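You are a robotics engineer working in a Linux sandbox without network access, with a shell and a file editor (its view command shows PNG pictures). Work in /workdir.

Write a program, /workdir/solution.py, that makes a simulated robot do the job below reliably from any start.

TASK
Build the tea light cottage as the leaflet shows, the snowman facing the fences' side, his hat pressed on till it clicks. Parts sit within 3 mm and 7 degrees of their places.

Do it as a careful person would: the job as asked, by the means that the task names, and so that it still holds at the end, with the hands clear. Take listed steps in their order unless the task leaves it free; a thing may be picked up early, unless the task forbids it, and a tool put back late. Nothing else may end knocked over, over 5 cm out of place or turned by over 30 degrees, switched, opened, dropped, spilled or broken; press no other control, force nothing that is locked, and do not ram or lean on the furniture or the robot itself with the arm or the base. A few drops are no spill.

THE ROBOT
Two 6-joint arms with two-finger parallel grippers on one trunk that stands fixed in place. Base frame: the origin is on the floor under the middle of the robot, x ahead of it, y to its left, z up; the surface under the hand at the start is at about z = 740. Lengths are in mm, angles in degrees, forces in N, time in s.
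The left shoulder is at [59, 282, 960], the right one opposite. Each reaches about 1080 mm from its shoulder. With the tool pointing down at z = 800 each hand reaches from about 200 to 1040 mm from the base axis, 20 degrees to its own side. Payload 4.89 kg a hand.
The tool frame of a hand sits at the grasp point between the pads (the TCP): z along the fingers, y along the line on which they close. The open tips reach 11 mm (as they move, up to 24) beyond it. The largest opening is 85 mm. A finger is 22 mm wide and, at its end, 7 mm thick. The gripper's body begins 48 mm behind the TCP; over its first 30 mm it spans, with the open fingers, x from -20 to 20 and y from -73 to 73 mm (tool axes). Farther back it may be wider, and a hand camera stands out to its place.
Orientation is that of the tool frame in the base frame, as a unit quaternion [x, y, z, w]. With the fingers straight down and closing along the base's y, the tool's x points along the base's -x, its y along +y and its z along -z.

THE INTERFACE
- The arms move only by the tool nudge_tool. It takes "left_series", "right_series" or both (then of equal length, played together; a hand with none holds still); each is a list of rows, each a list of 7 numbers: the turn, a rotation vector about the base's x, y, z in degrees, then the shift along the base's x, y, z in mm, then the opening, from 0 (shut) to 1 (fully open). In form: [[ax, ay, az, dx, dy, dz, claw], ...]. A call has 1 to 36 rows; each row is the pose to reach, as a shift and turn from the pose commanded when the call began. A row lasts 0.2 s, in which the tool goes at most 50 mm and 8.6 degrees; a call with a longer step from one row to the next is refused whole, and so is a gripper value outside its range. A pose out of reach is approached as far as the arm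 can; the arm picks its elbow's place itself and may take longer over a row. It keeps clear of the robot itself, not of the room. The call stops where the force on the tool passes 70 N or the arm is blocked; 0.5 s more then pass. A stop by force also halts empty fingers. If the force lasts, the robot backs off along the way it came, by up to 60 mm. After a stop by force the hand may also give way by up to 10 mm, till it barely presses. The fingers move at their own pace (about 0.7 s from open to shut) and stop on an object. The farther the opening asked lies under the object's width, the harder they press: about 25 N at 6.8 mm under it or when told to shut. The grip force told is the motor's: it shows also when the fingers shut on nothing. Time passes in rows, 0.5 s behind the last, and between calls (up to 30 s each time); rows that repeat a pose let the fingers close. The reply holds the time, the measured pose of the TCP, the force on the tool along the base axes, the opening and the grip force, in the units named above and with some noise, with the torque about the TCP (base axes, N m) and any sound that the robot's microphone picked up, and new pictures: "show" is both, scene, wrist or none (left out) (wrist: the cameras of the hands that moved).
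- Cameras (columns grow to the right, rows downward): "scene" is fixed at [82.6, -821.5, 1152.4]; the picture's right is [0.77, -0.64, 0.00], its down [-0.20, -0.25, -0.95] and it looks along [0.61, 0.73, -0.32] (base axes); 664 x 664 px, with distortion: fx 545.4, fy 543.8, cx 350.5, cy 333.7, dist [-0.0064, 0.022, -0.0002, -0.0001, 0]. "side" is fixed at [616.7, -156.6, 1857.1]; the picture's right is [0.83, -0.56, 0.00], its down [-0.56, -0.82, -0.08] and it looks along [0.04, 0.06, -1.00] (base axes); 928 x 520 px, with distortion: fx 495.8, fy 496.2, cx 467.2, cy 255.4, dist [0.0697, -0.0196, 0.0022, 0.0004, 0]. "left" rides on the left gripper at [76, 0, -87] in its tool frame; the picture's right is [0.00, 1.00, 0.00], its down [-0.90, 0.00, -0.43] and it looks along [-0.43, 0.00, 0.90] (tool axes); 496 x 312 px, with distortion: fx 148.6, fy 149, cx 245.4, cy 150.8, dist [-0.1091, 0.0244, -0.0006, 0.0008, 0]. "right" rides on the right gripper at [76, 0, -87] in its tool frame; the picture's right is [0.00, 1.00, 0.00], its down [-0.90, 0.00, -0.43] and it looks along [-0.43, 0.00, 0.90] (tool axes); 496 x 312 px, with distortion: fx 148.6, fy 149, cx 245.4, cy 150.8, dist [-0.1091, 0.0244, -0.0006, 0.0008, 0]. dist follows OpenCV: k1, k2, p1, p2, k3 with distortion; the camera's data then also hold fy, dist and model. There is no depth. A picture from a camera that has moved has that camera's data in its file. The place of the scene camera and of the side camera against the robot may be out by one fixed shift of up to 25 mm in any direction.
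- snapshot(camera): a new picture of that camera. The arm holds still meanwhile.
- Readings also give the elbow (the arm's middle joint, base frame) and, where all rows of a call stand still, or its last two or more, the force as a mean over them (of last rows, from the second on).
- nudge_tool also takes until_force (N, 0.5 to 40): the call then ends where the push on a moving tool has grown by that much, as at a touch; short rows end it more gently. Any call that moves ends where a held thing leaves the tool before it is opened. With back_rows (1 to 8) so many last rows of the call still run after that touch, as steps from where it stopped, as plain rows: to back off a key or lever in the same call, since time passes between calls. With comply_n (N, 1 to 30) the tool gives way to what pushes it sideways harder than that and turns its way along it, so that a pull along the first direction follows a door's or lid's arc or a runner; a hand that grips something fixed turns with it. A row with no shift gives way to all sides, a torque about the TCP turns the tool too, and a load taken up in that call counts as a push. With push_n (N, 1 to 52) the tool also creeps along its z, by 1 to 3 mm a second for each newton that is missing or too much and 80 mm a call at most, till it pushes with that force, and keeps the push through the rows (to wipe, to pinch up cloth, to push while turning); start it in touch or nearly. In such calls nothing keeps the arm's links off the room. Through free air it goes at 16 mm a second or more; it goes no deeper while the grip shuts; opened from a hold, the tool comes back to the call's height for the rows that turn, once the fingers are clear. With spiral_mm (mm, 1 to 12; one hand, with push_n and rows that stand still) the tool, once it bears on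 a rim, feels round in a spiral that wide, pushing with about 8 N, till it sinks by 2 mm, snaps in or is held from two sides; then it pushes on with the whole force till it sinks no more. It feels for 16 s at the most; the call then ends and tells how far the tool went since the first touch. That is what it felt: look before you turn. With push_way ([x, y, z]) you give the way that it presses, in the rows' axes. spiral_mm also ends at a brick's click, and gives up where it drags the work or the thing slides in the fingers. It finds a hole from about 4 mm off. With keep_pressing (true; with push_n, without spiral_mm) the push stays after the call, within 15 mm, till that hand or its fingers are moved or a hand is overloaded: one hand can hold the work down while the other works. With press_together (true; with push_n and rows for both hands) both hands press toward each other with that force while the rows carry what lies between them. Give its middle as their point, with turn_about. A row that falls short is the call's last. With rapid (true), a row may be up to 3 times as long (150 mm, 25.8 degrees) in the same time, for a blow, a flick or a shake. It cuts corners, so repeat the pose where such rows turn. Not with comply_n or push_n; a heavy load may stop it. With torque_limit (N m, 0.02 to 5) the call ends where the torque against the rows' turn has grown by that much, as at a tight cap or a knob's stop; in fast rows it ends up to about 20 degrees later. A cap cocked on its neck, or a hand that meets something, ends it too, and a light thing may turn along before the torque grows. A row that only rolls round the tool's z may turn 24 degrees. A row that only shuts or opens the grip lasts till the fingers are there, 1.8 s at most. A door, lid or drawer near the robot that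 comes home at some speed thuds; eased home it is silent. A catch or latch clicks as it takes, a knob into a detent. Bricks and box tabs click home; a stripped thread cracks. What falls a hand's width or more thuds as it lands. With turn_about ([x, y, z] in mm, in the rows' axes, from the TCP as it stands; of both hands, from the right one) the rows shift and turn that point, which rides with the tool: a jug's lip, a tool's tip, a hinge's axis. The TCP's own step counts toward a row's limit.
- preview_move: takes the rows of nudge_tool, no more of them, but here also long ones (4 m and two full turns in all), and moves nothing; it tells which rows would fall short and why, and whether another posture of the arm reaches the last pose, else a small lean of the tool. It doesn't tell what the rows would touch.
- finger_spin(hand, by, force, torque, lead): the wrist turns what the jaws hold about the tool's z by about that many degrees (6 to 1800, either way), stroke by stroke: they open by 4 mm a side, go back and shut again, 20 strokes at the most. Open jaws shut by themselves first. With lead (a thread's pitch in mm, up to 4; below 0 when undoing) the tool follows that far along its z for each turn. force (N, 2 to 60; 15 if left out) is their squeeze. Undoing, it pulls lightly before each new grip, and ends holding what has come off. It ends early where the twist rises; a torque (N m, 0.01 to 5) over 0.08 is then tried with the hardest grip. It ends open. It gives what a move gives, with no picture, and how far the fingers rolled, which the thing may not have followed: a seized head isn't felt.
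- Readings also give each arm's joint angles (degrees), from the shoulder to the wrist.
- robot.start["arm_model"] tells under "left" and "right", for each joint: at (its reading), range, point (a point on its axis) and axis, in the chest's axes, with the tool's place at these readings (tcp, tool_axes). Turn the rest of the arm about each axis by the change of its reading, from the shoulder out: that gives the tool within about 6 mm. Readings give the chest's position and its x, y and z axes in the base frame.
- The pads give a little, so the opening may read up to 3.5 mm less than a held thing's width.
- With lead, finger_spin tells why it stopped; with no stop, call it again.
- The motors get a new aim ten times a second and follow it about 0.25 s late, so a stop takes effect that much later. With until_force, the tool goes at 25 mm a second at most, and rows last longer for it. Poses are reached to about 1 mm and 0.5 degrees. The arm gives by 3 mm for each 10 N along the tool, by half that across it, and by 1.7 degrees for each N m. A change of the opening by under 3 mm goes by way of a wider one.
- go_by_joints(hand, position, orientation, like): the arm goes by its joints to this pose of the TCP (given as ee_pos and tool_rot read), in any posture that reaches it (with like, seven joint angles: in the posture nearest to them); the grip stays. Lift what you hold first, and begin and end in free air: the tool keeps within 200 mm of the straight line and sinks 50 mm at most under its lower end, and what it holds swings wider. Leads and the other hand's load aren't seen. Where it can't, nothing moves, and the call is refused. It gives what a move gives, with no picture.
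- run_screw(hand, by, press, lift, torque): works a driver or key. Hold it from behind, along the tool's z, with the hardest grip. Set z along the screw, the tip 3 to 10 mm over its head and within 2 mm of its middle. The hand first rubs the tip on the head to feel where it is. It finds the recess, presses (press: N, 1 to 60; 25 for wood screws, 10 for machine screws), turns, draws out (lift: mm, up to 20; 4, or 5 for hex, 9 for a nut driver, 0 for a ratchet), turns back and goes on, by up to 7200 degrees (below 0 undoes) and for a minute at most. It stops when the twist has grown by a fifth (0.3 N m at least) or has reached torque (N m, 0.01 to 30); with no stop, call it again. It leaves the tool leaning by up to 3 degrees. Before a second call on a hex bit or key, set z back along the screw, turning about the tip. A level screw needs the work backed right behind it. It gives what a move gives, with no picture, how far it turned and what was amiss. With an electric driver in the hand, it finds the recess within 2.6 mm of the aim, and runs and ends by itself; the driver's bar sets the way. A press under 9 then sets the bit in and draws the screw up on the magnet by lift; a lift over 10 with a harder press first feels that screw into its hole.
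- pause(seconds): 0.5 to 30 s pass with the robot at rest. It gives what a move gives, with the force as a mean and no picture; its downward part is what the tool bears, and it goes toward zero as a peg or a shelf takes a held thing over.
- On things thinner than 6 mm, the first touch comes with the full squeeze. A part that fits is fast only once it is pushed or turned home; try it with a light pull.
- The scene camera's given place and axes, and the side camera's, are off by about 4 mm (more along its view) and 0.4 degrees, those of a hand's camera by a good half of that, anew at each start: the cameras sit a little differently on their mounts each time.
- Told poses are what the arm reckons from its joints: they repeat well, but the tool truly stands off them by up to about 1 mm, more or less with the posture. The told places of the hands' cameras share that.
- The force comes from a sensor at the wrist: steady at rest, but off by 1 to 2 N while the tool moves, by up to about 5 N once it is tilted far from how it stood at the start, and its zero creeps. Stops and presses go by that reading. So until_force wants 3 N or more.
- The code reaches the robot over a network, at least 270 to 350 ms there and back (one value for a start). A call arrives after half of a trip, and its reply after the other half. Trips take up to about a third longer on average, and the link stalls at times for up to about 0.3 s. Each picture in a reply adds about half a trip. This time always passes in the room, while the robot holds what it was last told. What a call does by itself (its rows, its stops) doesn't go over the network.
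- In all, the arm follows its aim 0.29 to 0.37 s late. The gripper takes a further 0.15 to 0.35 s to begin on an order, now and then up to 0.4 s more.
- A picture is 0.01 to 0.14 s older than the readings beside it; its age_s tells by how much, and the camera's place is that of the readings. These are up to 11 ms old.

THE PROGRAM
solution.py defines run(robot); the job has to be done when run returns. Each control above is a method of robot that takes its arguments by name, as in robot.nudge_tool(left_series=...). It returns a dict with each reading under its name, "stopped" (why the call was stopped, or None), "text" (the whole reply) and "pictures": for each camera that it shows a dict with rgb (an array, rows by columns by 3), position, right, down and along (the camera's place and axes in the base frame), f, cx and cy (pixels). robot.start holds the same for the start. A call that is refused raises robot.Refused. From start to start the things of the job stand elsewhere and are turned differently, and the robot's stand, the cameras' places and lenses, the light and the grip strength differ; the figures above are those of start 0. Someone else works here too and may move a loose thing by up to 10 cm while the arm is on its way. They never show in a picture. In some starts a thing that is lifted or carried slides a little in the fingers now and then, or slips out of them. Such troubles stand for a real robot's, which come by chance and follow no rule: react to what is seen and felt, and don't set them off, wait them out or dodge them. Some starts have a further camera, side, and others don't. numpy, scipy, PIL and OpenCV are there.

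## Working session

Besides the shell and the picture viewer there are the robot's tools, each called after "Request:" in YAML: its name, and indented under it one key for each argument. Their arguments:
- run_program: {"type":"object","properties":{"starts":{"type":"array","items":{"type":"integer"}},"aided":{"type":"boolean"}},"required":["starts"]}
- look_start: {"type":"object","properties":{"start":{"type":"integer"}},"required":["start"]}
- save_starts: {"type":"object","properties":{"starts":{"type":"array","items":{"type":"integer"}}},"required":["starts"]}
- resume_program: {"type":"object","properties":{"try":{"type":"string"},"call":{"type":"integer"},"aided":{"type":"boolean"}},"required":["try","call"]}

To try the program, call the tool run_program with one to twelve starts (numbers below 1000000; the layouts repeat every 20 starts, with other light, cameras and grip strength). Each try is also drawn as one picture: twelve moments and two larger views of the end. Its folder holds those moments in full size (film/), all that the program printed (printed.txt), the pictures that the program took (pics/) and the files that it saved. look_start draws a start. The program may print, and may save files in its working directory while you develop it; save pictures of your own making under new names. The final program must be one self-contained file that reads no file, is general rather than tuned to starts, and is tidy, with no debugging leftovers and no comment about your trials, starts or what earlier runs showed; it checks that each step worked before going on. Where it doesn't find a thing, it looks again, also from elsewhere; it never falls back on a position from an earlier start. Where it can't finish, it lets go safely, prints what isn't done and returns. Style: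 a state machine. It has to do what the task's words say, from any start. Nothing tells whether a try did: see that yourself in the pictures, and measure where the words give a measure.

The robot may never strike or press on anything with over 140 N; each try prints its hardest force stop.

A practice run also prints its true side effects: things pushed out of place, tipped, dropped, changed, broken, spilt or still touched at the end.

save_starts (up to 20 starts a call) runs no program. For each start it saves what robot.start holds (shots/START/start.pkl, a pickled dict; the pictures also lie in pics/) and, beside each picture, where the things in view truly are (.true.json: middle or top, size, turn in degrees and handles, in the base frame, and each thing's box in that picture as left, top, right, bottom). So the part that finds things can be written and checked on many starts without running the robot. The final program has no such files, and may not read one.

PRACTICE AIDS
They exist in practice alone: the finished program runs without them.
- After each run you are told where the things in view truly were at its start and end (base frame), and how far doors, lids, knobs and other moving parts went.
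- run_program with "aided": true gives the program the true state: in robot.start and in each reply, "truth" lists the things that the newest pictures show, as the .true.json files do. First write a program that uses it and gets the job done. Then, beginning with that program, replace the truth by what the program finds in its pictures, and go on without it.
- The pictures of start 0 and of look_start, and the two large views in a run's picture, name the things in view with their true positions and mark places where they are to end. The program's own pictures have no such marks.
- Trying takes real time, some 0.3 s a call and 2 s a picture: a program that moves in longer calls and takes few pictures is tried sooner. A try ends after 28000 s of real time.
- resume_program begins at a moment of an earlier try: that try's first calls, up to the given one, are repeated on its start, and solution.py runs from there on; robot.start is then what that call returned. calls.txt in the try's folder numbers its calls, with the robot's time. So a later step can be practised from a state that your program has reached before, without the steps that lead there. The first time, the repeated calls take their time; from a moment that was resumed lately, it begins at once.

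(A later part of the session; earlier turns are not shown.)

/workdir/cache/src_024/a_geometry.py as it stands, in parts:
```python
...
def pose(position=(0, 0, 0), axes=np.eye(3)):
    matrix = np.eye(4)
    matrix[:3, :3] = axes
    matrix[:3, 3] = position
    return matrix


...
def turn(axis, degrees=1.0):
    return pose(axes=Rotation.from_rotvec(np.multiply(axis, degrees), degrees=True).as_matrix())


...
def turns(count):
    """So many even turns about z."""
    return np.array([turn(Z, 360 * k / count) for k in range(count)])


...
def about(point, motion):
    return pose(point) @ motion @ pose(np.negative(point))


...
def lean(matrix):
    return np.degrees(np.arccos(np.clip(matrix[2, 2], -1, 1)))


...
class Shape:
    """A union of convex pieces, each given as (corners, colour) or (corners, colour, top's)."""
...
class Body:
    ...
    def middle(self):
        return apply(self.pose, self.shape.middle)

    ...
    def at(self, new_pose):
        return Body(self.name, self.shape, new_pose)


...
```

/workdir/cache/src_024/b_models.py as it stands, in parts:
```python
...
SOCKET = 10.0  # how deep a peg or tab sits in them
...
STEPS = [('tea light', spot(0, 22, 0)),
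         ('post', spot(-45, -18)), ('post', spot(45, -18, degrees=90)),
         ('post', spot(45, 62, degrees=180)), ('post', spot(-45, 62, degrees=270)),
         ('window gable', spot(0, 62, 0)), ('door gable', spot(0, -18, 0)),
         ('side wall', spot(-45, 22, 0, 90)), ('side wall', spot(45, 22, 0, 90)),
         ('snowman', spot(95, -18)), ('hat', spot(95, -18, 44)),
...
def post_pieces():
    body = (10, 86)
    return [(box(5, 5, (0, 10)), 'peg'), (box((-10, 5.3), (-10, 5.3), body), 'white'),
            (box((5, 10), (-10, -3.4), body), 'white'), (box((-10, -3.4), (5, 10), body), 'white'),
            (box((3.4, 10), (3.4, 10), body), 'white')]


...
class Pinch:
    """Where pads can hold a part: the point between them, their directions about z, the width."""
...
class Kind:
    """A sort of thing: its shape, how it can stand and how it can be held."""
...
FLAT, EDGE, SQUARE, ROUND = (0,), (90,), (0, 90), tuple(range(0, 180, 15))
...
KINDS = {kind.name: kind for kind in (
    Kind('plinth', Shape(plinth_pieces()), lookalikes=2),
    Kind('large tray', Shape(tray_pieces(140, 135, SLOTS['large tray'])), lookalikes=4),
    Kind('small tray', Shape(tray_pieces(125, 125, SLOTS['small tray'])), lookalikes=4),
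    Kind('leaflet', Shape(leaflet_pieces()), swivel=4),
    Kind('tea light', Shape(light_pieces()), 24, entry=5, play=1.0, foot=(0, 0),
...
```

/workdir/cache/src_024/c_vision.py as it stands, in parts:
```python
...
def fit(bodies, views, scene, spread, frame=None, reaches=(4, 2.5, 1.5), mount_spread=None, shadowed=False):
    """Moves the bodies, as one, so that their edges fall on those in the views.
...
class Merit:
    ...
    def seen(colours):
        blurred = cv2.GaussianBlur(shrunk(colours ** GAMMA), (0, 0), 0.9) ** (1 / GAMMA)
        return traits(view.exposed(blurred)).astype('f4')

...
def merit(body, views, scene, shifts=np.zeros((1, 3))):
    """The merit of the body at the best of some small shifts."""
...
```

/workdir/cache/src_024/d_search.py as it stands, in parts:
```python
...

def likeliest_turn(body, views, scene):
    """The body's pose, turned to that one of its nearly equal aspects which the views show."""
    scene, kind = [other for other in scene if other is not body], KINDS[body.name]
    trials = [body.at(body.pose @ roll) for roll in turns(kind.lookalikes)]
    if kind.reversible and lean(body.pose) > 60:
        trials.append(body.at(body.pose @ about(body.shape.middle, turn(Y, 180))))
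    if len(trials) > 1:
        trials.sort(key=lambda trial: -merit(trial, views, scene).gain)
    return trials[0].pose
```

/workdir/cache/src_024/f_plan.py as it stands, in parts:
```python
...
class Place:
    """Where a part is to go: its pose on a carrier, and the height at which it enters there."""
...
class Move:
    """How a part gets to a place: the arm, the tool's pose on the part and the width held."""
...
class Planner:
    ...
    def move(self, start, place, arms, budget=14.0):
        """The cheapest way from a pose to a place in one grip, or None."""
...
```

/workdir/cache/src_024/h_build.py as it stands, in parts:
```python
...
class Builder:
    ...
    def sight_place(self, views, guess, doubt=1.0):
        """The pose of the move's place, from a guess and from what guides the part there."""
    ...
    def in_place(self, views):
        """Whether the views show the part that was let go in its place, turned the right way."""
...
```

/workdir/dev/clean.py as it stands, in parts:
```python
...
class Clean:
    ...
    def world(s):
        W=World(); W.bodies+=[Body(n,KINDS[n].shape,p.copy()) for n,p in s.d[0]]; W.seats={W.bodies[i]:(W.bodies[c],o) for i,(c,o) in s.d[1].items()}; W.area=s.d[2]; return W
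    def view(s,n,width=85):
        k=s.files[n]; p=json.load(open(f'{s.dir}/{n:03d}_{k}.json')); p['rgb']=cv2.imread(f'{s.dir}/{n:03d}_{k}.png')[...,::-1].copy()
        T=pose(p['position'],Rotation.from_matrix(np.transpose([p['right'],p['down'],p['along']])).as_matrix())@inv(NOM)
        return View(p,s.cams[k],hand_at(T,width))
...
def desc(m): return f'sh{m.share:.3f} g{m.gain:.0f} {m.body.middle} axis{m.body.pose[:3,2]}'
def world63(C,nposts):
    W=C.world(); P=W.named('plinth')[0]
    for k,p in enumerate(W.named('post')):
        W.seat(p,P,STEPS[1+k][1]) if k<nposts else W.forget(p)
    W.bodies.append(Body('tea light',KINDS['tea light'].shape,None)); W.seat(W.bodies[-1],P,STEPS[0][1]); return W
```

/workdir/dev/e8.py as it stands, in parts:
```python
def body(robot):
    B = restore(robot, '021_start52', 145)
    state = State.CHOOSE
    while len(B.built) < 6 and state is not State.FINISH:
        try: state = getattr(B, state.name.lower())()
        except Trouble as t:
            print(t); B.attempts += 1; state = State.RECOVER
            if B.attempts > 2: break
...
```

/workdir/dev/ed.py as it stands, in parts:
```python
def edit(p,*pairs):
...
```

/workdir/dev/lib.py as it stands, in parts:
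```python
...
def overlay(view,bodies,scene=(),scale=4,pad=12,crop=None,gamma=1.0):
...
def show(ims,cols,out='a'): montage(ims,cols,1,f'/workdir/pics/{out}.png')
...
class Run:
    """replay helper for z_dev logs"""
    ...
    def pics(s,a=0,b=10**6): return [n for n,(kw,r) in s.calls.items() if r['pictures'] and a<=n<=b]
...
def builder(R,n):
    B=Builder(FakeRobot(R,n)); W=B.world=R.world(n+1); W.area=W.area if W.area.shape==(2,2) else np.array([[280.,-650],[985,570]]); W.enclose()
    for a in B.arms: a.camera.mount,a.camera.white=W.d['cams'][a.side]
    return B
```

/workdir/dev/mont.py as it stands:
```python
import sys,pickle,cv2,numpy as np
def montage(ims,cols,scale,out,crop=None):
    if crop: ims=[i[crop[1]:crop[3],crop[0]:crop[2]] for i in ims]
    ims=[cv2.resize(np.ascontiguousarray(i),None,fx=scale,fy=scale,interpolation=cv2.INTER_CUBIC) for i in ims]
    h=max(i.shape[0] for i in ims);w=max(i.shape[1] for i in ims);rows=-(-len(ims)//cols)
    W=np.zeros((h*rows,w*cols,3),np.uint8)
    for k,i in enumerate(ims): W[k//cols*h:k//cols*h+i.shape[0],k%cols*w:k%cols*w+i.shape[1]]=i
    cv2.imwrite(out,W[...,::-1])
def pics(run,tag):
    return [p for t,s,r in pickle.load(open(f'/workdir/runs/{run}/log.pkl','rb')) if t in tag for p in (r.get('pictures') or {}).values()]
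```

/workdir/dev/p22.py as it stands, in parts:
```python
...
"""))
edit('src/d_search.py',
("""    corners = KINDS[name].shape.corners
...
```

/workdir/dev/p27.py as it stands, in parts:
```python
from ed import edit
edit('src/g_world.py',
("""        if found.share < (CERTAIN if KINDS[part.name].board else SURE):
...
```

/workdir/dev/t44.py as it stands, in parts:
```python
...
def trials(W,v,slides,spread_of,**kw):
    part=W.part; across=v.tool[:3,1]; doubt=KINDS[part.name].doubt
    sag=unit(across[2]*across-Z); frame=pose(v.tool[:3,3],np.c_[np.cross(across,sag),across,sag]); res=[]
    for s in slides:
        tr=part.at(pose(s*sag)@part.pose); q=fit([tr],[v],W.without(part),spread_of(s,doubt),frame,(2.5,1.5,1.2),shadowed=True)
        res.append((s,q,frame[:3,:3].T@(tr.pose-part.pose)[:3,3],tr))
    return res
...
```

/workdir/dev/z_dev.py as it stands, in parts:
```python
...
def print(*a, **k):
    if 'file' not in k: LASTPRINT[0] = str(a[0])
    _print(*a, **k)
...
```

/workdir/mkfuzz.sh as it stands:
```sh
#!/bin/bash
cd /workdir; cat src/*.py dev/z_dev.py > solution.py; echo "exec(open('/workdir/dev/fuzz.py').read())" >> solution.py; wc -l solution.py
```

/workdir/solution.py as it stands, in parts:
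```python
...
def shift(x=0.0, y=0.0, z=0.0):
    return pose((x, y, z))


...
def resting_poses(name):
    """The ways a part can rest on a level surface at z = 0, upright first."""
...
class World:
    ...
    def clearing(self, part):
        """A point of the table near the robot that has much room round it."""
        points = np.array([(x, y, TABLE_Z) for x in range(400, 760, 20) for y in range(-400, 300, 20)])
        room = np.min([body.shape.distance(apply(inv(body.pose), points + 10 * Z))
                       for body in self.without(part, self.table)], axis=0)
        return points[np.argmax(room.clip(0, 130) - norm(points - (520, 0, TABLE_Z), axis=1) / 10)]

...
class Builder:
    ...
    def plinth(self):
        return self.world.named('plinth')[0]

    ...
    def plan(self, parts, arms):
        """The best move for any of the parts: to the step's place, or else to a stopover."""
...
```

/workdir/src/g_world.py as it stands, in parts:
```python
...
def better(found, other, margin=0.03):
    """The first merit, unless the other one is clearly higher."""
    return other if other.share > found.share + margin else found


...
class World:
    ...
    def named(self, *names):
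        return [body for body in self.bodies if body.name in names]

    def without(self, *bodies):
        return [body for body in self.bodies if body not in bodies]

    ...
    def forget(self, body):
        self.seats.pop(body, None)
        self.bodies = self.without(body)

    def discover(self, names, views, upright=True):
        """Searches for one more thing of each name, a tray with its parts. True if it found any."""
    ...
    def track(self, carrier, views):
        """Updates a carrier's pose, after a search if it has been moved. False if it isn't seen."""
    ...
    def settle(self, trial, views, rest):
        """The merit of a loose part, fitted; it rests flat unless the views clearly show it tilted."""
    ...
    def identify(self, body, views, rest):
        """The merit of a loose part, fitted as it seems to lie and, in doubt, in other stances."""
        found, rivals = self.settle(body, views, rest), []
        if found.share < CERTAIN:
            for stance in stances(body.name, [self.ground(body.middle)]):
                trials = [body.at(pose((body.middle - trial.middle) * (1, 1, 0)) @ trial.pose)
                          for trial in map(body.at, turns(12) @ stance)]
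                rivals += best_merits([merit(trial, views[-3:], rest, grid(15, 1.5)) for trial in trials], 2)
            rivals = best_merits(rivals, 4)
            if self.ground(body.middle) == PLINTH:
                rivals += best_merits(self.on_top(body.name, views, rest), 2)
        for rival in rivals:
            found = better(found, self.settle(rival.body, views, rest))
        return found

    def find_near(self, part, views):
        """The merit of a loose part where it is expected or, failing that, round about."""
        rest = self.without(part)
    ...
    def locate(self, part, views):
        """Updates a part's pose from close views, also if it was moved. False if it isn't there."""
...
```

```bash
cd /workdir; cat src/b_models.py; grep -n "def merit" -A45 src/c_vision.py
```

```text
# ------------------------------------------------------------------------------------ models

# Colours as a camera shows a level face, with the table's own colour as the unit.
COLOURS = {
    'table': (1.0, 1.0, 1.0), 'snow': (1.07, 1.09, 1.13), 'white': (1.13, 1.11, 1.08),
    'cream': (1.17, 1.13, 1.05), 'wood': (0.7, 0.57, 0.42), 'peg': (1.05, 0.9, 0.71),
    'brown': (0.6, 0.47, 0.38), 'hole': (0.24, 0.2, 0.15), 'red': (0.78, 0.23, 0.23),
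    'green': (0.35, 0.5, 0.36), 'black': (0.26, 0.26, 0.26), 'brass': (0.92, 0.77, 0.42),
    'flame': (1.32, 1.05, 0.6), 'carrot': (0.85, 0.5, 0.31), 'plaid': (0.78, 0.73, 0.72),
    'paper': (1.2, 1.17, 1.12), 'grey': (0.85, 0.85, 0.85), 'pink': (0.96, 0.72, 0.7),
    'hand': (0.24, 0.24, 0.24), 'snowball': (0.99, 0.97, 0.94), 'scarf': (0.54, 0.17, 0.17)}
COLOUR_NAMES = list(COLOURS)
ALBEDO = np.array(list(COLOURS.values()))
RELIEF = np.array([0.17 if name == 'snowball' else 0.37 for name in COLOURS])  # how much darker a side is
RARITY = np.array([{'hole': 12, 'brass': 4, 'flame': 4, 'carrot': 8, 'scarf': 4, 'peg': 2, 'paper': 1e-6}.get(name, 1)
                   for name in COLOURS])
PLAIN = ~np.isin(COLOUR_NAMES, ('plaid', 'paper', 'grey', 'pink', 'hand'))

TABLE_Z, TABLE_WIDTH = 740.0, 1235.0
PLINTH, TRAY = 20.0, 16.0  # their thickness
SOCKET = 10.0  # how deep a peg or tab sits in them
SOCKETS = {'post': (5.5, 5.5), 'snowman': (5.5, 5.5), 'fir': (8.5, 4.5), 'fence': (15.5, 3.5),
           'side wall': (34.5, 3.5), 'door gable': (39.5, 3.5), 'window gable': (39.5, 3.5)}


def spot(x, y, z=-SOCKET, degrees=0):
    return shift(x, y, z) @ turn(Z, degrees)


# The leaflet's steps in their order: each part and its place on the plinth, whose front is -y.
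STEPS = [('tea light', spot(0, 22, 0)),
         ('post', spot(-45, -18)), ('post', spot(45, -18, degrees=90)),
         ('post', spot(45, 62, degrees=180)), ('post', spot(-45, 62, degrees=270)),
         ('window gable', spot(0, 62, 0)), ('door gable', spot(0, -18, 0)),
         ('side wall', spot(-45, 22, 0, 90)), ('side wall', spot(45, 22, 0, 90)),
         ('snowman', spot(95, -18)), ('hat', spot(95, -18, 44)),
         ('roof', spot(0, 22, 122)), ('chimney', spot(0, 22, 138.5)),
         ('fir', spot(-100, 45)), ('fir', spot(100, 45)),
         ('fence', spot(-88, -70)), ('fence', spot(88, -70))]
SLOTS = {
    'small tray': [('post', spot(x, -80)) for x in (-93, -31, 31, 93)] + [
        ('side wall', spot(-60, 10)), ('side wall', spot(60, 10)),
        ('window gable', spot(-60, 85)), ('door gable', spot(60, 85))],
    'large tray': [('snowman', spot(-115, 100))] + [
        (name, spot(x, 85, degrees=90))
        for name, x in (('fence', -60), ('fence', -5), ('fir', 55), ('fir', 115))]}


def plinth_pieces():
    arc = [(125.7 + 9 * np.cos(a), 76.7 + 9 * np.sin(a)) for a in np.linspace(0, np.pi / 2, 5)]
    slab = [(sx * x, sy * y, z) for x, y in arc for sx, sy, z in box(1, 1, (-PLINTH, 0))]
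    holes = [apply(place, box(*SOCKETS[name], (SOCKET - 1, SOCKET + 0.05)))
             for name, place in STEPS if place[2, 3] < 0]
    ring = apply(STEPS[0][1], lathe([(20, 0), (23, 0), (20, 5), (23, 5)], 16)).reshape(4, 16, 3)
    return ([(np.array(slab), 'wood', 'snow')] + [(hole, 'hole') for hole in holes]
            + [(ring[:, [k - 1, k]].reshape(-1, 3), 'brass') for k in range(16)])


def tray_pieces(half_length, half_width, slots):
    return [(box(half_length, half_width, (-TRAY, 0)), 'wood')] + [
        (apply(slot, box(*SOCKETS[name], (SOCKET - 1, SOCKET + 0.05))), 'hole') for name, slot in slots]


def leaflet_pieces():
    """The leaflet leans back along +x on its stand; its boldest pictures help to find it."""
    pictures = [((-174, -66), (18, 87), 'grey'), ((-148, -90), (36, 86), 'plaid'),
                ((30, 55), (40, 67), 'red'), ((13, 39), (51, 84), 'plaid'),
                ((58, 68), (58, 76), 'green'), ((1, 13), (43, 62), 'green'),
                ((65, 84), (38, 49), 'brown'), ((16, 35), (26, 37), 'brown'),
                ((168, 200), (128, 168), 'pink'), ((88, 120), (113, 168), 'pink'),
                ((-94, -70), (218, 249), 'red'), ((-176, -149), (214, 245), 'pink'),
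                ((-87, -72), (136, 149), 'red'), ((74, 88), (138, 152), 'black'),
                ((44, 59), (172, 187), 'black'), ((-78, 196), (282, 301), 'grey')]
    return [(plate([(3.5, 6), (153.5, 266), (220, 0), (8, 0)], 210), 'paper')] + [
        (apply(turn(Y, 30), box((-0.3 - 0.01 * k, 1), y, z)), colour)
        for k, (y, z, colour) in enumerate(pictures)]


def post_pieces():
    body = (10, 86)
    return [(box(5, 5, (0, 10)), 'peg'), (box((-10, 5.3), (-10, 5.3), body), 'white'),
            (box((5, 10), (-10, -3.4), body), 'white'), (box((-10, -3.4), (5, 10), body), 'white'),
            (box((3.4, 10), (3.4, 10), body), 'white')]


def panel(half_width, height, opening, sill, lintel):
    """A board with an opening in its middle."""
    return [box((-half_width, -opening), 3, (0, height)), box((opening, half_width), 3, (0, height)),
            box(opening, 3, (0, sill)), box(opening, 3, (lintel, height))]


def mullions(opening, sill, lintel):
    return [box(1.2, 3, (sill, lintel)), box(opening, 3, 1.2) + (0, 0, (sill + lintel) / 2)]


def wall_pieces():
    return [(piece, 'red') for piece in panel(34, 78, 14, 23, 57) + mullions(14, 23, 57)]


def gable_pieces(door):
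    peak = plate(mirrored([(39, 89)]) + [(0, 122)], 3)
    pieces = panel(39, 89, 13, 10, 55) if door else panel(39, 89, 15, 39, 73) + mullions(15, 39, 73)
    return [(piece, 'red') for piece in pieces + [peak]]


def fence_pieces():
    picket = plate(mirrored([(5, 11), (5, 39)]) + [(0, 45)], 3)
    pieces = [box(15, 3, (0, 11)), box(33, 3, (11, 18)), box(33, 3, (28, 34))]
    return [(piece, 'brown') for piece in pieces + [picket + (14 * k, 0, 0) for k in range(-2, 3)]]


def fir_pieces():
    tiers = [[(8, 0), (8, 10)], [(11, 10), (11, 19.5)], [(26, 19.5), (15.2, 46.5)],
             [(20.8, 46.5), (9.7, 71)], [(13.7, 71), (0.1, 101)]]
    return [(plate(mirrored(tier), 4), 'green') for tier in tiers]


def snowman_pieces():
    """The snowman faces along -y."""
    coal = lathe([(0.8, -1.3), (1.5, 0), (0.8, 1.3)], 6)
    nose = apply(turn(X, 90), lathe([(2.3, 10.5), (0.4, 17.5)], 8)) + (0, 0, 46)
    spots = [(-4, -10.9, 49.5), (4, -10.9, 49.5), (0, -16, 26), (0, -16, 19)]
    return [(box(5, 5, (0, 10)), 'peg'), (lathe([(3, 53), (3, 60), (2, 61)], 10), 'peg'),
            (lathe([(11, 10), (16, 15), (16, 31), (9.5, 38.5)]), 'snowball'),
            (lathe([(9.5, 38.5), (11.5, 41.5), (11.5, 50.5), (7.8, 54)]), 'snowball'),
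            (lathe([(12, 37.2), (12, 40.1)]), 'scarf'), (nose, 'carrot'),
            *((coal + place, 'black') for place in spots)]


def roof_pieces():
    """The ridge runs along y; the origin lies where the two undersides meet."""
    slabs = [plate([(0, 0), (side * 68.5, -57.5), (side * 71.7, -53.7), (side * 3.2, 3.8)], 62)
             for side in (-1, 1)]
    return [(slab, 'white', 'plaid') for slab in slabs] + [
        (box(7, 62, (1, 16.5)), 'white'), (box(4, 4, (16, 29)), 'peg'),
        (plate([(0, 0), (-19, -16), (19, -16)], 35), 'wood')]


def chimney_pieces():
    return [(box(10, 10, (0, 24)), 'red'), (box(12, 12, (24, 29)), 'white'),
            (box(4.4, 4.4, (-0.05, 29.05)), 'hole')]


def light_pieces():
    return [(lathe([(19, 0), (19, 15.5)], 24), 'cream'),
            (lathe([(2.6, 15), (4.3, 23), (3.1, 27), (0.5, 34)], 8), 'flame')]


def hat_pieces():
    return [(lathe([(14, 0), (14, 2.3)]), 'black'), (lathe([(9, 2), (9, 19)]), 'black')]


OPEN, PAD = 85, 22  # the gripper's largest opening, and the width of its pads


def fingertip(opening):
    """How far the fingertips reach beyond the TCP."""
    return np.sqrt(57.15 ** 2 - (opening / 2 - 4.9) ** 2) - 32.5


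@functools.lru_cache(maxsize=None)
def hand_shape(opening):
    """The gripper with its camera and the wrist's end, in the tool frame."""
    inner, tip = opening / 2, fingertip(opening)
    closure = np.radians(46) * (1 - opening / OPEN)
    knuckle = (inner + 25.5, tip - 50.5)
    crank = (30.6 + 31.7 * np.cos(closure - 0.12), -83.5 + 31.7 * np.sin(closure - 0.12))

    def link(half_width, radius, *joints):
        rim = lathe([(radius, -half_width), (radius, half_width)], 8)[:, [2, 0, 1]]
        return np.vstack([rim + (0, *joint) for joint in joints])

    finger = [box(PAD / 2, (inner, inner + 6.6), (tip - 37.5, tip)),
              np.vstack([box(7.5, (inner + 6, inner + 13), (tip - 42, tip - 12)),
                         box(7.5, (inner + 6, inner + 8.5), (tip - 12, tip - 4))]),
              link(13.5, 6.5, (inner + 7.5, tip - 44), knuckle), link(15, 7, knuckle, crank),
              link(19.5, 6.5, (inner + 7.5, tip - 44), (13.2, -77.5)), link(12, 8, crank, (30.6, -83.5))]
    body = [np.vstack([box(18, 21, (-52, -51)), box(31, 43, (-100, -82)), box(37.5, 38, (-140, -110))]),
            lathe([(40, -200), (40, -130)], 10), box((-54, -28), 18, (-135, -77))]
    camera = [box((66, 102), 22, (-122, -79)), box((30, 80), 10, (-150, -110))]
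    pieces = finger + [piece * (1, -1, 1) for piece in finger] + body + camera
    return Shape([(piece, 'hand') for piece in pieces])


@dataclass
class Pinch:
    """Where pads can hold a part: the point between them, their directions about z, the width."""
    point: tuple
    headings: tuple
    width: float
    depths: tuple  # how far the fingertips may reach beyond the point, the best first
    cost: float = 0.0
    edgewise: bool = False  # by a board's edges: the depths are those of the pads' leading corners
    cant: float = 0.0  # how far the directions are turned about y


@dataclass(eq=False)
class Kind:
    """A sort of thing: its shape, how it can stand and how it can be held."""
    name: str
    shape: Shape
    symmetry: int = 1  # how many turns about z leave it the same
    lookalikes: int = 1  # how many turns about z leave it nearly the same
    reversible: bool = False  # upside down it is nearly the same, which shows only when it lies
    swivel: float = 180  # how far it may be turned from facing the robot
    slotted: bool = False  # comes in a tray's slot
    entry: float = 0.0  # how far above its place it meets what guides it there
    pinches: tuple = ()
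    foot: tuple = (5, 5)  # half the length and width of what has to go in
    play: float = 0.8  # how far that may be off to each side
    doubt: float = 0.4  # by how many degrees its measured heading is typically off
    faced: bool = False  # its heading shows only from the front, which is -y
    falls: tuple = ((90, 0, 0),)  # about the turns after which it comes to rest when it falls over
    board: bool = False  # it can also come to stand on its side edge


FLAT, EDGE, SQUARE, ROUND = (0,), (90,), (0, 90), tuple(range(0, 180, 15))


def by_edges(thickness, across, lengthwise=()):
    """Pinches by a board's edges: across it at (z, width), the best first, and lengthwise at (x, width)."""
    spans = [((0, 0, z), width, 0) for z, width in across]
    spans += [((x, 0, width / 2), width, 90) for x, width in lengthwise]
    depths = tuple(thickness / 2 - air for air in (0.7, 1.3, 2.2))
    return tuple(Pinch(point, EDGE, width, depths, 5 if rank else 3, True, cant)
                 for rank, (point, width, cant) in enumerate(spans))


GABLE_PINCHES = (Pinch((0, 0, 104), FLAT, 6, (14, 8)), *by_edges(6, ((78, 78), (45, 78), (12, 78))))
KINDS = {kind.name: kind for kind in (
    Kind('plinth', Shape(plinth_pieces()), lookalikes=2),
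    Kind('large tray', Shape(tray_pieces(140, 135, SLOTS['large tray'])), lookalikes=4),
    Kind('small tray', Shape(tray_pieces(125, 125, SLOTS['small tray'])), lookalikes=4),
    Kind('leaflet', Shape(leaflet_pieces()), swivel=4),
    Kind('tea light', Shape(light_pieces()), 24, entry=5, play=1.0, foot=(0, 0),
         falls=((90, 0, 0), (135, 0, 0)),
         pinches=(Pinch((0, 0, 11), ROUND, 38, (3, 0, -3)),)),
    Kind('post', Shape(post_pieces()), lookalikes=4, slotted=True, entry=SOCKET,
         pinches=(Pinch((0, 0, 72), SQUARE, 20, (12, 6, 0)), Pinch((0, 0, 45), SQUARE, 20, (6, 0), 2))),
    Kind('window gable', Shape(gable_pieces(door=False)), 2, slotted=True, entry=76, foot=(39, 3),
         board=True, pinches=GABLE_PINCHES),
    Kind('door gable', Shape(gable_pieces(door=True)), 2, slotted=True, entry=76, foot=(39, 3),
         board=True, pinches=GABLE_PINCHES),
    Kind('side wall', Shape(wall_pieces()), 2, reversible=True, slotted=True, entry=76, foot=(34, 3),
         board=True, pinches=(Pinch((0, 0, 68), FLAT, 6, (22, 10, 5)),
                              *by_edges(6, ((64, 68), (39, 68), (14, 68)), ((0, 78), (-22, 78), (22, 78))))),
    Kind('snowman', Shape(snowman_pieces()), lookalikes=18, entry=SOCKET, doubt=3, faced=True,
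         falls=((0, 90, 0), (0, 101, 0)),
         pinches=(Pinch((0, 0, 24), ROUND[3:-2], 32, (7, 3)), Pinch((0, 0, 47), ROUND[4:-3], 23, (5, 2), 1),
                  Pinch((0, 0, 24), ROUND[:3] + ROUND[-2:], 34, (7, 3), 3))),
    Kind('hat', Shape(hat_pieces()), 24, entry=7, foot=(0, 0), falls=((107, 0, 0), (180, 0, 0)),
         pinches=(Pinch((0, 0, 12), ROUND, 18, (7, 3, -1)), Pinch((0, 0, 16), ROUND, 18, (6, 2), 1),
                  Pinch((0, 0, 1), ROUND, 28, (7, 3), 4))),
    Kind('roof', Shape(roof_pieces()), 2, entry=16, foot=(19, 35), play=1.4,
         falls=((90, 0, 0), (0, 129, 0)),
         pinches=(*(Pinch((0, y, 9), EDGE, 14, (6, 3, 0), abs(y) / 20) for y in (0, -25, 25)),
                  *(Pinch((side * 55, y, -43), EDGE, 5, (12, 6), 3, cant=-50 * side)
                    for side in (-1, 1) for y in (-25, 25)))),
    Kind('chimney', Shape(chimney_pieces()), 4, entry=12.5, foot=(4, 4),
         falls=((85, 0, 0), (180, 0, 0)),
         pinches=(Pinch((0, 0, 22), SQUARE, 24, (10, 5, 0)), Pinch((0, 0, 9), SQUARE, 20, (6, 2), 1.5),
                  Pinch((0, 0, 14.5), EDGE, 29, (6, 2), 4, cant=90))),
    Kind('fir', Shape(fir_pieces()), 2, slotted=True, entry=SOCKET, foot=(8, 4), board=True,
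         pinches=(Pinch((0, 0, 72), FLAT, 8, (12, 5)), *by_edges(8, ((48, 41), (21, 51), (72, 27), (5, 16))))),
    Kind('fence', Shape(fence_pieces()), 2, slotted=True, entry=SOCKET, foot=(15, 3), board=True,
         pinches=(*(Pinch((x, 0, 33), FLAT, 6, (12, 6), abs(x) / 28) for x in (0, -14, 14)),
                  *by_edges(6, ((32, 66), (15, 66), (5, 30)), ((0, 45),)))))}
TABLE = Shape([(box(1500, 1500, (-30, 0)), 'table')])
241:def merit(body, views, scene, shifts=np.zeros((1, 3))):
242-    """The merit of the body at the best of some small shifts."""
243-    scene = [other for other in scene if other is not body]
244-    product, unexplained, energy = np.zeros(len(shifts)), np.zeros(len(shifts)), 0.0
245-    for view in views:
246-        moves = (view.project(body.middle + shifts) - view.project(body.middle)).clip(-40, 40)
247-        pad = int(np.ceil(np.abs(moves).max()))
248-        layers = imprint(body, view, scene, 8 + pad)
249-        if layers:
250-            added, rest, counted = layers
251-            rest = np.pad(rest, ((pad, pad), (pad, pad), (0, 0)))
252-            product += sample(cv2.matchTemplate(rest, added, cv2.TM_CCORR), moves + pad)
253-            unexplained += sample(cv2.matchTemplate((rest ** 2).sum(2), counted, cv2.TM_CCORR), moves + pad)
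254-            energy += (added ** 2).sum()
255-    gain = 2 * product - energy
256-    share = gain / (unexplained + 8)
257-    k = (share - 0.002 * norm(shifts, axis=1)).argmax()
258-    return Merit(gain[k], share[k], body.at(pose(shifts[k]) @ body.pose))
259-
260-
261-def grid(reach, step, first=X, second=Y):
262-    """Shifts that cover a square."""
263-    steps = np.arange(-reach, reach + step / 2, step)
264-    return np.array([a * first + b * second for a in steps for b in steps])
```

```bash
cd /workdir/dev; export OMP_NUM_THREADS=1 OPENBLAS_NUM_THREADS=1
cat > /tmp/e1.py <<'EOF'
import sys; sys.path.insert(0,'/workdir/dev')
from ed import edit
edit('src/b_models.py',
("    reversible: bool = False  # upside down it is nearly the same, which shows only when it lies\n",
 "    waist: float = 0.0  # turned end for end about this height, it is nearly the same\n"),
("Kind('post', Shape(post_pieces()), lookalikes=4, slotted=True, entry=SOCKET,\n         pinches=(Pinch((0, 0, 72), SQUARE, 20, (12, 6, 0)), Pinch((0, 0, 45), SQUARE, 20, (6, 0), 2))),",
 "Kind('post', Shape(post_pieces()), lookalikes=4, waist=48, slotted=True, entry=SOCKET,\n         falls=((90, 0, 0), (180, 0, 0)),\n         pinches=(Pinch((0, 0, 72), SQUARE, 20, (12, 6, 0)), Pinch((0, 0, 45), SQUARE, 20, (6, 0), 2),\n                  Pinch((0, 0, 24), SQUARE, 20, (6, 0), 4))),"),
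("2, reversible=True, slotted=True","2, waist=39, slotted=True"))
edit('src/d_search.py',
("""    if kind.reversible and lean(body.pose) > 60:
        trials.append(body.at(body.pose @ about(body.shape.middle, turn(Y, 180))))
""","""    if kind.waist and (lean(body.pose) > 60 or not kind.board):  # a standing board doesn't show it
        trials += [end_for_end(trial) for trial in trials]
"""),
("def likeliest_turn(body, views, scene):","""def end_for_end(body):
    return body.at(body.pose @ about((KINDS[body.name].waist or body.shape.middle[2]) * Z, turn(Y, 180)))


def likeliest_turn(body, views, scene):"""))
edit('src/g_world.py',
("""            found = better(found, self.settle(rival.body, views, rest))
        return found
""","""            found = better(found, self.settle(rival.body, views, rest))
        if KINDS[body.name].board and lean(found.body.pose) > 45:
            found = better(found, self.settle(end_for_end(found.body), views, rest), 0.01)
        return found
"""))
EOF
python3 /tmp/e1.py; cd /workdir; cat mk.sh; cat dev/lib.py | head -30; cat dev/t74.py; cat src/f_plan.py
```

```text
#!/bin/bash
cd /workdir
if [ "$1" = final ]; then cat src/*.py > solution.py; else cat src/*.py dev/z_dev.py > solution.py; fi
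python3 -c "import ast;ast.parse(open('/workdir/solution.py').read())" && wc -l solution.py
import glob,pickle,sys,time,re
import numpy as np
np.set_printoptions(precision=2,suppress=True,linewidth=170)
for f in sorted(glob.glob('/workdir/src/*.py')): exec(compile(open(f).read(),f,'exec'))
from mont import montage
def loadlog(run): return pickle.load(open(f'/workdir/runs/{run}/log.pkl','rb'))
def toolpose(rep,side): return pose(rep[side+'_ee_pos'],Rotation.from_quat(rep[side+'_tool_rot']).as_matrix())
def logviews(L,tags,cams=None):
    cams=cams or {s:Camera() for s in ('left','right','scene')}; V=[]; last={}
    for t,s,r in L:
        last.update(r); last['pictures']=r.get('pictures'); r=last
        if t in tags:
            for n,p in (r.get('pictures') or {}).items():
                if n in cams:
                    v=View(p,cams[n],Body('hand',hand_shape(int(round(min(r[s+'_width'],85)))),toolpose(r,s))); v.side=n; v.tag=t; V.append(v)
    return V
def overlay(view,bodies,scene=(),scale=4,pad=12,crop=None,gamma=1.0):
    O=Outline(bodies,view,[b for b in scene if b not in bodies]); px=view.project(O.points)
    if crop is None:
        if not len(px): return np.zeros((10,10,3),'uint8')
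        lo=np.maximum(px.min(0)-pad,0).astype(int); hi=np.minimum(px.max(0)+pad,view.size).astype(int)
    else: lo,hi=np.array(crop[:2]),np.array(crop[2:])
    im=view.rgb[lo[1]:hi[1],lo[0]:hi[0]]
    if scale>20: scale=scale/max(im.shape[:2])
    im=cv2.resize(np.ascontiguousarray(((im/255.)**gamma*255).astype('uint8')),None,fx=scale,fy=scale,interpolation=cv2.INTER_CUBIC)
    for p in px: cv2.circle(im,tuple(((p-lo+.5)*scale*16-8).round().astype(int)),14,(0,255,255),-1,cv2.LINE_AA,4)
    return im
def show(ims,cols,out='a'): montage(ims,cols,1,f'/workdir/pics/{out}.png')
SH={'plinth':plinth_pieces(),'post':post_pieces(),'side wall':wall_pieces(),'door':gable_pieces(1),'window':gable_pieces(0),'fence':fence_pieces(),'fir':fir_pieces(),'roof':roof_pieces(),'chimney':chimney_pieces(),'light':light_pieces(),'snowman':snowman_pieces(),'hat':hat_pieces(),'leaflet':leaflet_pieces(),'table':[(box(1500,1500,(-30,0)),'table')]}
SH={k:Shape(v) for k,v in SH.items()}
from lib import *
# regression: locate / in_place / missing on logged views with the new models
for name in sys.argv[1:]:
    Q=Run(name); o=[]
    for i,(n,s,d) in enumerate(Q.states):
        if s=='check' and d['part'] is None and len(d['built'])>len(Q.states[i-1][2]['built']):
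            B=builder(Q,n); p=B.world.bodies[d['built'][-1]]; pd=Q.states[i-1][2]; B.world.seats.pop(p); B.goal=pd['goal']
            B.move=Move(p,Place(B.plinth,pd['offset'],KINDS[p.name].entry,True),None,None,0,0); V=[Q.view(m) for m in Q.pics(Q.states[i-1][0]+1,n)]
            q=B.world.sight(B.plinth,V); o.append(f"{int(B.in_place(V))}{'' if q is not None else '!'}")
        if s=='inspect':
            B=builder(Q,n); V=[Q.view(m) for m in Q.pics(Q.states[i-1][0]+1,n)]; o.append(str((B.world.track(B.plinth,V),[B.world.bodies[k].name for k in d['built'] if B.world.missing(B.world.bodies[k],V)],[int(sum(Outline([B.world.bodies[k]],v,B.world.without(B.world.bodies[k])).share.sum() for v in V)) for k in d['built']])))
    print(name,*o)
Q=Run('017_start22')
for a,b,c in ((570,572,574),(583,585,587),(575,576,579)):
    W=Q.world(571); print(W.discover(['fence'],[Q.view(m) for m in Q.pics(b,c)],upright=False),W.bodies[-1].middle,heading(W.bodies[-1].pose))
    print(W.locate(W.bodies[-1],[Q.view(m) for m in Q.pics(590,594)]),W.bodies[-1].middle,heading(W.bodies[-1].pose))
B=builder(Q,616); m=B.plan([B.world.part],B.arms); t=m.part.pose@m.grip; print(m.cost,m.place.final,slant(t),hand_at(t,66).corners[:,2].min(),t[:3,3])


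# ---------------------------------------------------------------------------------- planning

HOVER, POISE = 35.0, 6.0  # heights over its entry at which a held part is looked at
APPROACH, RELEASE = 12.0, 8.0  # how much wider than a part the fingers come and go
BACK_OFF = 45.0


@dataclass(eq=False)
class Place:
    """Where a part is to go: its pose on a carrier, and the height at which it enters there."""
    carrier: Body
    offset: np.ndarray
    entry: float
    final: bool = False
    aside: np.ndarray = field(default_factory=lambda: np.zeros(3))  # the side it comes from

    @property
    def pose(self):
        return self.carrier.pose @ self.offset

    def above(self, height):
        """The part's pose at a height over its entry."""
        aside = self.carrier.pose[:3, :3] @ self.aside * (height > POISE)
        return pose(aside + (self.entry + height) * Z) @ self.pose


@dataclass(eq=False)
class Move:
    """How a part gets to a place: the arm, the tool's pose on the part and the width held."""
    part: Body
    place: Place
    arm: Arm
    grip: np.ndarray
    width: float
    cost: float


class Guesses:
    """By how much a place may lie off its measure (x, y, heading), given where the part didn't go in."""

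    def __init__(self, kind):
        self.kind = kind
        self.offsets = np.random.default_rng(0).standard_t(3, (800, 3)) * (0.5, 0.5, kind.doubt)
        self.weights = np.ones(len(self.offsets))
        self.best, self.misses, self.led = np.zeros(3), 0, False

    def fitting(self, offset):
        errors = np.abs(self.offsets - offset)
        return (errors[:, :2] + np.radians(errors[:, 2:]) * self.kind.foot[::-1] < self.kind.play).all(1)

    def note(self, offset, entered):
        """Where the part began to go in, it is tried once more; any other offset is ruled out."""
        self.misses += 1
        self.led = entered and not self.led
        if self.led:
            self.best = offset
        else:
            self.weights[self.fitting(offset)] *= 0.1
            self.best = max(self.offsets, key=lambda other: self.weights @ self.fitting(other))


def tool_at(pinch, axes, depth):
    """The pose in which a tool with these axes takes a pinch."""
    if not pinch.edgewise:
        return pose(pinch.point) @ axes @ shift(z=depth - fingertip(pinch.width))
    through = np.sign(axes[1, 2].round(3)) * Y
    corner = PAD / 2 * np.sign((through @ axes[:3, 0]).round(3))
    return pose(pinch.point + depth * through) @ axes @ shift(-corner, 0, -fingertip(pinch.width))


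@functools.lru_cache(maxsize=None)
def grips(name):
    """All tool poses on a part, with the width and the cost of each."""
    options = [(tool_at(pinch, turn(Y, pinch.cant) @ turn(Z, direction + flip) @ DOWN @ turn(Y, pitch), depth),
                pinch.width, pinch.cost + 0.5 * rank)
               for pinch in KINDS[name].pinches
               for direction, flip, pitch, (rank, depth) in itertools.product(
                   pinch.headings, (0, 180), range(-180, 180, 15), enumerate(pinch.depths))]
    frames, widths, costs = (np.array(values) for values in zip(*options))
    if KINDS[name].faced:
        costs += 3 * ((frames @ (*CAMERA_AT, 1))[:, 1] > -30)
    return frames, widths, costs


def slant(tools):
    return np.degrees(np.arccos(np.clip(-tools[..., 2, 2], -1, 1)))


def disparity(first, second):
    """How unlike two orientations are, from 0 to 4."""
    return 3 - (first[..., :3, :3] * second[..., :3, :3]).sum((-1, -2))


@functools.lru_cache(maxsize=None)
def fits_round(name, index):
    """Whether the hand, in this grip, touches the part with nothing but its pads."""
    frames, widths, _ = grips(name)
    part = Body(name, KINDS[name].shape, pose())
    return all(gap(hand_at(frames[index], widths[index] + spare), [part], 1.0) >= 1 for spare in (APPROACH, 3.5))


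class Planner:
    """Chooses the arm and the grip that bring a part to a place; it shuns the moves that failed."""

    def __init__(self, part, obstacles, arms, failed):
        self.part, self.arms, self.failed = part, arms, failed
        self.obstacles = [body for body in obstacles if body is not part]
        self.stations = {}

    def station_cost(self, arm, tool, width, spare, lift):
        """The cost of taking or leaving the part with the tool there; infinite if it can't be done."""
        path = [tool @ shift(z=-BACK_OFF * k / 2) for k in range(3)] + [lift @ tool]
        if slant(tool) > 5:
            path += [shift(z=BACK_OFF * k / 2) @ tool for k in (1, 2)]
        postures, obstacles = [arm.posture(step) for step in path], self.obstacles + [arm.parked_partner]
        room = arm.room(tool, width, obstacles, 6.0) if all(postures) else 0
        for step in path:
            room = arm.room(step, min(width + spare, OPEN), obstacles, room) if room >= 1 else room
        if room < 1:
            return np.inf
        stretch = max(posture.stretch for posture in postures)
        roll = max(abs(posture.roll) for posture in postures)
        return 0.3 * (6 - room) + max(stretch - 760, 0) / 60 + max(roll - 135, 0) / 40

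    def station(self, arm, tool, width, spare, lift):
        key = (arm.side, spare, (tool.round(1) + 0.0).tobytes())
        if key not in self.stations:
            self.stations[key] = self.station_cost(arm, tool, width, spare, lift)
        return self.stations[key]

    def rough_costs(self, start, place, arm):
        """The costs, obstacles aside, for each of the part's equal aspects and each grip."""
        frames, _, costs = grips(self.part.name)
        takes, leaves = start @ frames, (place.pose @ turns(KINDS[self.part.name].symmetry))[:, None] @ frames
        costs = costs + sum(np.where(slant(tools) < 62, (slant(tools) / 30) ** 1.5, np.inf)
                            + disparity(tools, before) / 20 for tools, before in ((takes, arm.aim), (leaves, takes)))
        costs += sum(norm(end[:3, 3] - arm.shoulder) for end in (start, place.pose)) / 1000
        for move in self.failed:
            costs += (move.arm is arm) * (0.4 + 0.8 * (disparity(frames, move.grip) < 0.2))
        return costs

    def move(self, start, place, arms, budget=14.0):
        """The cheapest way from a pose to a place in one grip, or None."""
        name, best = self.part.name, None
        if KINDS[name].faced and place.entry and lean(start) > 45:
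            return None  # gripped lying, a round part rolls too far for its square peg to be aimed
        (frames, widths, _), aspects = grips(name), turns(KINDS[name].symmetry)
        rough = np.array([self.rough_costs(start, place, arm) for arm in arms])
        lifts = shift(z=BACK_OFF), place.above(HOVER) @ inv(place.pose)
        for a, t, g in zip(*np.unravel_index(np.argsort(rough, axis=None), rough.shape)):
            cost = rough[a, t, g]
            if cost >= budget:
                break
            cost += self.station(arms[a], start @ frames[g], widths[g], APPROACH, lifts[0])
            if cost < budget and fits_round(name, g):
                cost += self.station(arms[a], place.pose @ aspects[t] @ frames[g], widths[g], RELEASE, lifts[1])
                if cost < budget:
                    turned, budget = replace(place, offset=place.offset @ aspects[t]), cost
                    best = Move(self.part, turned, arms[a], frames[g], widths[g], cost)
        return best

    def detour(self, place, stopovers, arms):
        """The best first move of a way to the place with the fewest stopovers, or None."""
        @functools.lru_cache(maxsize=None)
        def leads_there(stopover, hops):
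            onward = (other for other in stopovers if leads_there(other, hops - 1)) if hops else [place]
            return any(self.move(stopover.pose, other, self.arms) for other in onward)

        firsts = [(self.move(self.part.pose, stopover, arms), stopover) for stopover in stopovers]
        firsts = sorted((pair for pair in firsts if pair[0]), key=lambda pair: pair[0].cost - pair[1].entry)
        return next((move for hops in range(3) for move, stopover in firsts
                     if leads_there(stopover, hops)), None)
```

```bash
cd /workdir/dev; export OMP_NUM_THREADS=1 OPENBLAS_NUM_THREADS=1
cat > t93.py <<'EOF'
from lib import *
for name in sys.argv[1:]:
    Q=Run(name); o=[]
    for i,(n,s,d) in enumerate(Q.states):
        if s=='check' and d['part'] is None and len(d['built'])>len(Q.states[i-1][2]['built']):
            B=builder(Q,n); p=B.world.bodies[d['built'][-1]]; pd=Q.states[i-1][2]
            if p.name!='post': continue
            B.world.seats.pop(p); B.goal=pd['goal']
            B.move=Move(p,Place(B.plinth,pd['offset'],KINDS[p.name].entry,True),None,None,0,0); V=[Q.view(m) for m in Q.pics(Q.states[i-1][0]+1,n)]
            ok=B.in_place(V); rest=B.world.without(p); seen=p.at(B.sight_place(V,B.move.place.pose)); fit([seen],V,rest,(1,1,1.5,1.5,1.5,3))
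            up=max(merit(seen.at(seen.pose@r),V,rest).gain for r in turns(4)); dn=max(merit(end_for_end(seen.at(seen.pose@r)),V,rest).gain for r in turns(4))
            o.append(f"{int(ok)}:{up:.0f}/{dn:.0f}")
    print(name,*o,flush=True)
EOF
cat > t94.py <<'EOF'
from clean import *
C=Clean('024_start63')
print({n:C.files[n] for n in C.files if 158<=n<=186})
W=world63(C,3); P=W.named('plinth')[0]
p=Body('post',KINDS['post'].shape,P.pose@STEPS[4][1]); W.bodies.append(p); rest=W.without(p)
V=[C.view(183)]; print(W.track(P,V)); p.pose=P.pose@STEPS[4][1]
fit([p],V,rest,(1,1,1.5,1.5,1.5,3))
print([round(merit(p.at(p.pose@r),V,rest).gain) for r in turns(4)],[round(merit(end_for_end(p.at(p.pose@r)),V,rest).gain) for r in turns(4)],lean(likeliest_turn(p,V,rest)))
t=time.time(); print(W.locate(p,V),desc(merit(p,V,rest)),time.time()-t)
ims=[overlay(V[0],[p],rest,scale=380,pad=25)]
for name,np_,a,b in (('post',3,(128,130,131),(133,135,136,137,138)),('window gable',4,(194,195,196),(199,200,201,202,203))):
    W=world63(C,np_); 
    for b_ in W.named(name)[np_*(name=='post'):]: W.forget(b_)
    V=[C.view(n) for n in a]; print(W.track(W.named('small tray')[0],V),W.discover([name],V,upright=False)); p=W.bodies[-1]; print(name,desc(merit(p,V,W.bodies)))
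    V=[C.view(n) for n in b]; W.locate(p,V[:3]); print(desc(merit(p,V[:3],W.bodies))); W.locate(p,V); print(desc(merit(p,V,W.bodies)))
    ims+=[overlay(V[1],[p],W.without(p),scale=380,pad=25)]
show(ims,4)
EOF
ls ../runs | tail -40 | tr '\n' ' '; ls ../runs/*/log.pkl | tail -30 | tr '\n' ' '
(timeout 200 python3 t93.py $(ls ../runs/02[0-3]*/log.pkl | cut -d/ -f3 | head -8) > /tmp/t93.out 2>&1 &) ; timeout 200 python3 t94.py; cat /tmp/t93.out
```

```text
015_start3 016_start19 016_start20 016_start3 016_start30 016_start32 016_start33 017_start20 017_start21 017_start22 017_start24 017_start29 017_start30 018_start22 018_start23 018_start25 018_start26 018_start27 018_start28 019_start27 020_start31 020_start34 020_start35 020_start36 020_start37 020_start38 021_start39 021_start40 021_start44 021_start46 021_start52 021_start53 022_start52 023_start52 024_start61 024_start62 024_start63 024_start65 024_start67 024_start68 ../runs/016_start30/log.pkl ../runs/016_start32/log.pkl ../runs/016_start33/log.pkl ../runs/017_start20/log.pkl ../runs/017_start21/log.pkl ../runs/017_start22/log.pkl ../runs/017_start24/log.pkl ../runs/017_start29/log.pkl ../runs/017_start30/log.pkl ../runs/018_start22/log.pkl ../runs/018_start23/log.pkl ../runs/018_start25/log.pkl ../runs/018_start26/log.pkl ../runs/018_start27/log.pkl ../runs/018_start28/log.pkl ../runs/019_start27/log.pkl ../runs/020_start31/log.pkl ../runs/020_start34/log.pkl ../runs/020_start35/log.pkl ../runs/020_start36/log.pkl ../runs/020_start37/log.pkl ../runs/020_start38/log.pkl ../runs/021_start39/log.pkl ../runs/021_start40/log.pkl ../runs/021_start44/log.pkl ../runs/021_start46/log.pkl ../runs/021_start52/log.pkl ../runs/021_start53/log.pkl ../runs/022_start52/log.pkl ../runs/023_start52/log.pkl {161: 'left', 163: 'left',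 164: 'left', 165: 'left', 166: 'left', 168: 'left', 175: 'left', 176: 'left', 183: 'left', 184: 'left', 185: 'left'}
True
[32, 28, 23, 26] [39, 33, 37, 43] 179.79718591346872
True sh0.756 g44 [692.85  92.45 803.02] axis[ 0.  0. -1.] 2.590237617492676
True True
post sh0.858 g299 [632.75 414.88 766.  ] axis[-0.49 -0.87  0.  ]
sh0.881 g480 [632.7  414.95 766.03] axis[-0.49 -0.87  0.  ]
sh0.890 g728 [632.65 414.85 765.87] axis[-0.49 -0.87 -0.  ]
True True
window gable sh0.859 g5251 [855.63 454.39 757.44] axis[-0.97  0.15  0.17]
sh0.929 g10426 [866.32 453.16 755.64] axis[ 0.97 -0.14 -0.19]
sh0.934 g15481 [866.33 453.06 755.63] axis[ 0.97 -0.14 -0.19]
020_start31 1:40/29 1:33/21 1:32/23 1:28/20
020_start34 1:20/11 1:23/14 1:38/28 1:28/19
020_start35 1:18/7 1:25/16 1:38/26 1:25/14
020_start36 1:16/7 1:24/16 1:39/29 1:28/19
020_start37 1:20/11 1:25/17 1:41/30 1:27/18
020_start38 1:31/22 1:23/15 1:37/26 1:28/19
Traceback (most recent call last):
  File "/workdir/dev/t93.py", line 6, in <module>
    B=builder(Q,n); p=B.world.bodies[d['built'][-1]]; pd=Q.states[i-1][2]
                      ~~~~~~~~~~~~~~^^^^^^^^^^^^^^^^
IndexError: list index out of range
```

```bash
cd /workdir/dev; export OMP_NUM_THREADS=1 OPENBLAS_NUM_THREADS=1
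cat > t95.py <<'EOF'
from lib import *
Q=Run('020_start31')
ns=[n for n,s,d in Q.states if s=='check' and len(d['built'])==4]
for mode in ('plinth','tray','lying'):
    B=builder(Q,ns[0]); W=B.world; p=[b for b in W.named('post') if b not in B.built][0]; W.seats.pop(p)
    if mode=='plinth': p.pose=B.plinth.pose@STEPS[4][1]
    p.pose=end_for_end(p).pose
    if mode=='lying': p.pose=shift(*W.clearing(p))@resting_poses('post')[1]
    for k in range(4):
        t=time.time(); m=B.plan([p],B.arms)
        if not m: print(mode,'none',time.time()-t); break
        print(mode,k,m.arm.side,m.place.final,m.place.carrier.name,'lean',round(lean(m.place.pose)),round(m.cost,1),round(time.time()-t,1),'s',flush=True)
        if m.place.final: break
        p.pose=m.place.pose
EOF
timeout 250 python3 t95.py; cd /workdir; ./mk.sh final; awk 'length>118' solution.py | head
```

```text
plinth 0 left False table lean 90 7.2 4.7 s
plinth 1 left True plinth lean 0 7.3 0.2 s
tray 0 left False table lean 90 7.1 5.1 s
tray 1 left True plinth lean 0 9.2 0.3 s
lying 0 left True plinth lean 0 8.4 0.3 s
2125 solution.py
```

```bash
cd /workdir; cp -r src cache/src_025; python3 - <<'EOF'
import cv2,glob,numpy as np
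print(sorted(glob.glob('runs/024_start61/*'))+sorted(glob.glob('runs/024_start61/film/*')))
EOF
free -m; ps aux --sort=-rss | head -5
```

```text
['runs/024_start61/calls.txt', 'runs/024_start61/film', 'runs/024_start61/film.png', 'runs/024_start61/pics', 'runs/024_start61/printed.txt', 'runs/024_start61/solution.py', 'runs/024_start61/film/00_0s.png', 'runs/024_start61/film/01_42s.png', 'runs/024_start61/film/02_89s.png', 'runs/024_start61/film/03_166s.png', 'runs/024_start61/film/04_238s.png', 'runs/024_start61/film/05_338s.png', 'runs/024_start61/film/06_428s.png', 'runs/024_start61/film/07_593s.png', 'runs/024_start61/film/08_831s.png', 'runs/024_start61/film/09_1097s.png', 'runs/024_start61/film/10_1222s.png', 'runs/024_start61/film/11_1370s.png']
               total        used        free      shared  buff/cache   available
Mem:            3987         423        3258          13         579        3563
Swap:              0           0           0
USER       PID %CPU %MEM    VSZ   RSS TTY      STAT START   TIME COMMAND
root         1  0.3  0.3  67624 14840 ?        S<Ll Dec23   4:49 /process_api --firecracker-init --addr 0.0.0.0:2024 --max-ws-buffer-size 32768 --block-local-connections --log-vsock-port 5002 --control-vsock-port 5001 --listen-vsock-port 2024 --tcp-readiness-only --auth-required
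agent     2189  0.0  0.1   7112  4196 ?        R    04:11   0:00 ps aux --sort=-rss
agent      444  0.0  0.0   6092  3568 ?        Ss   Dec23   0:01 bash /dev/fd/3
```

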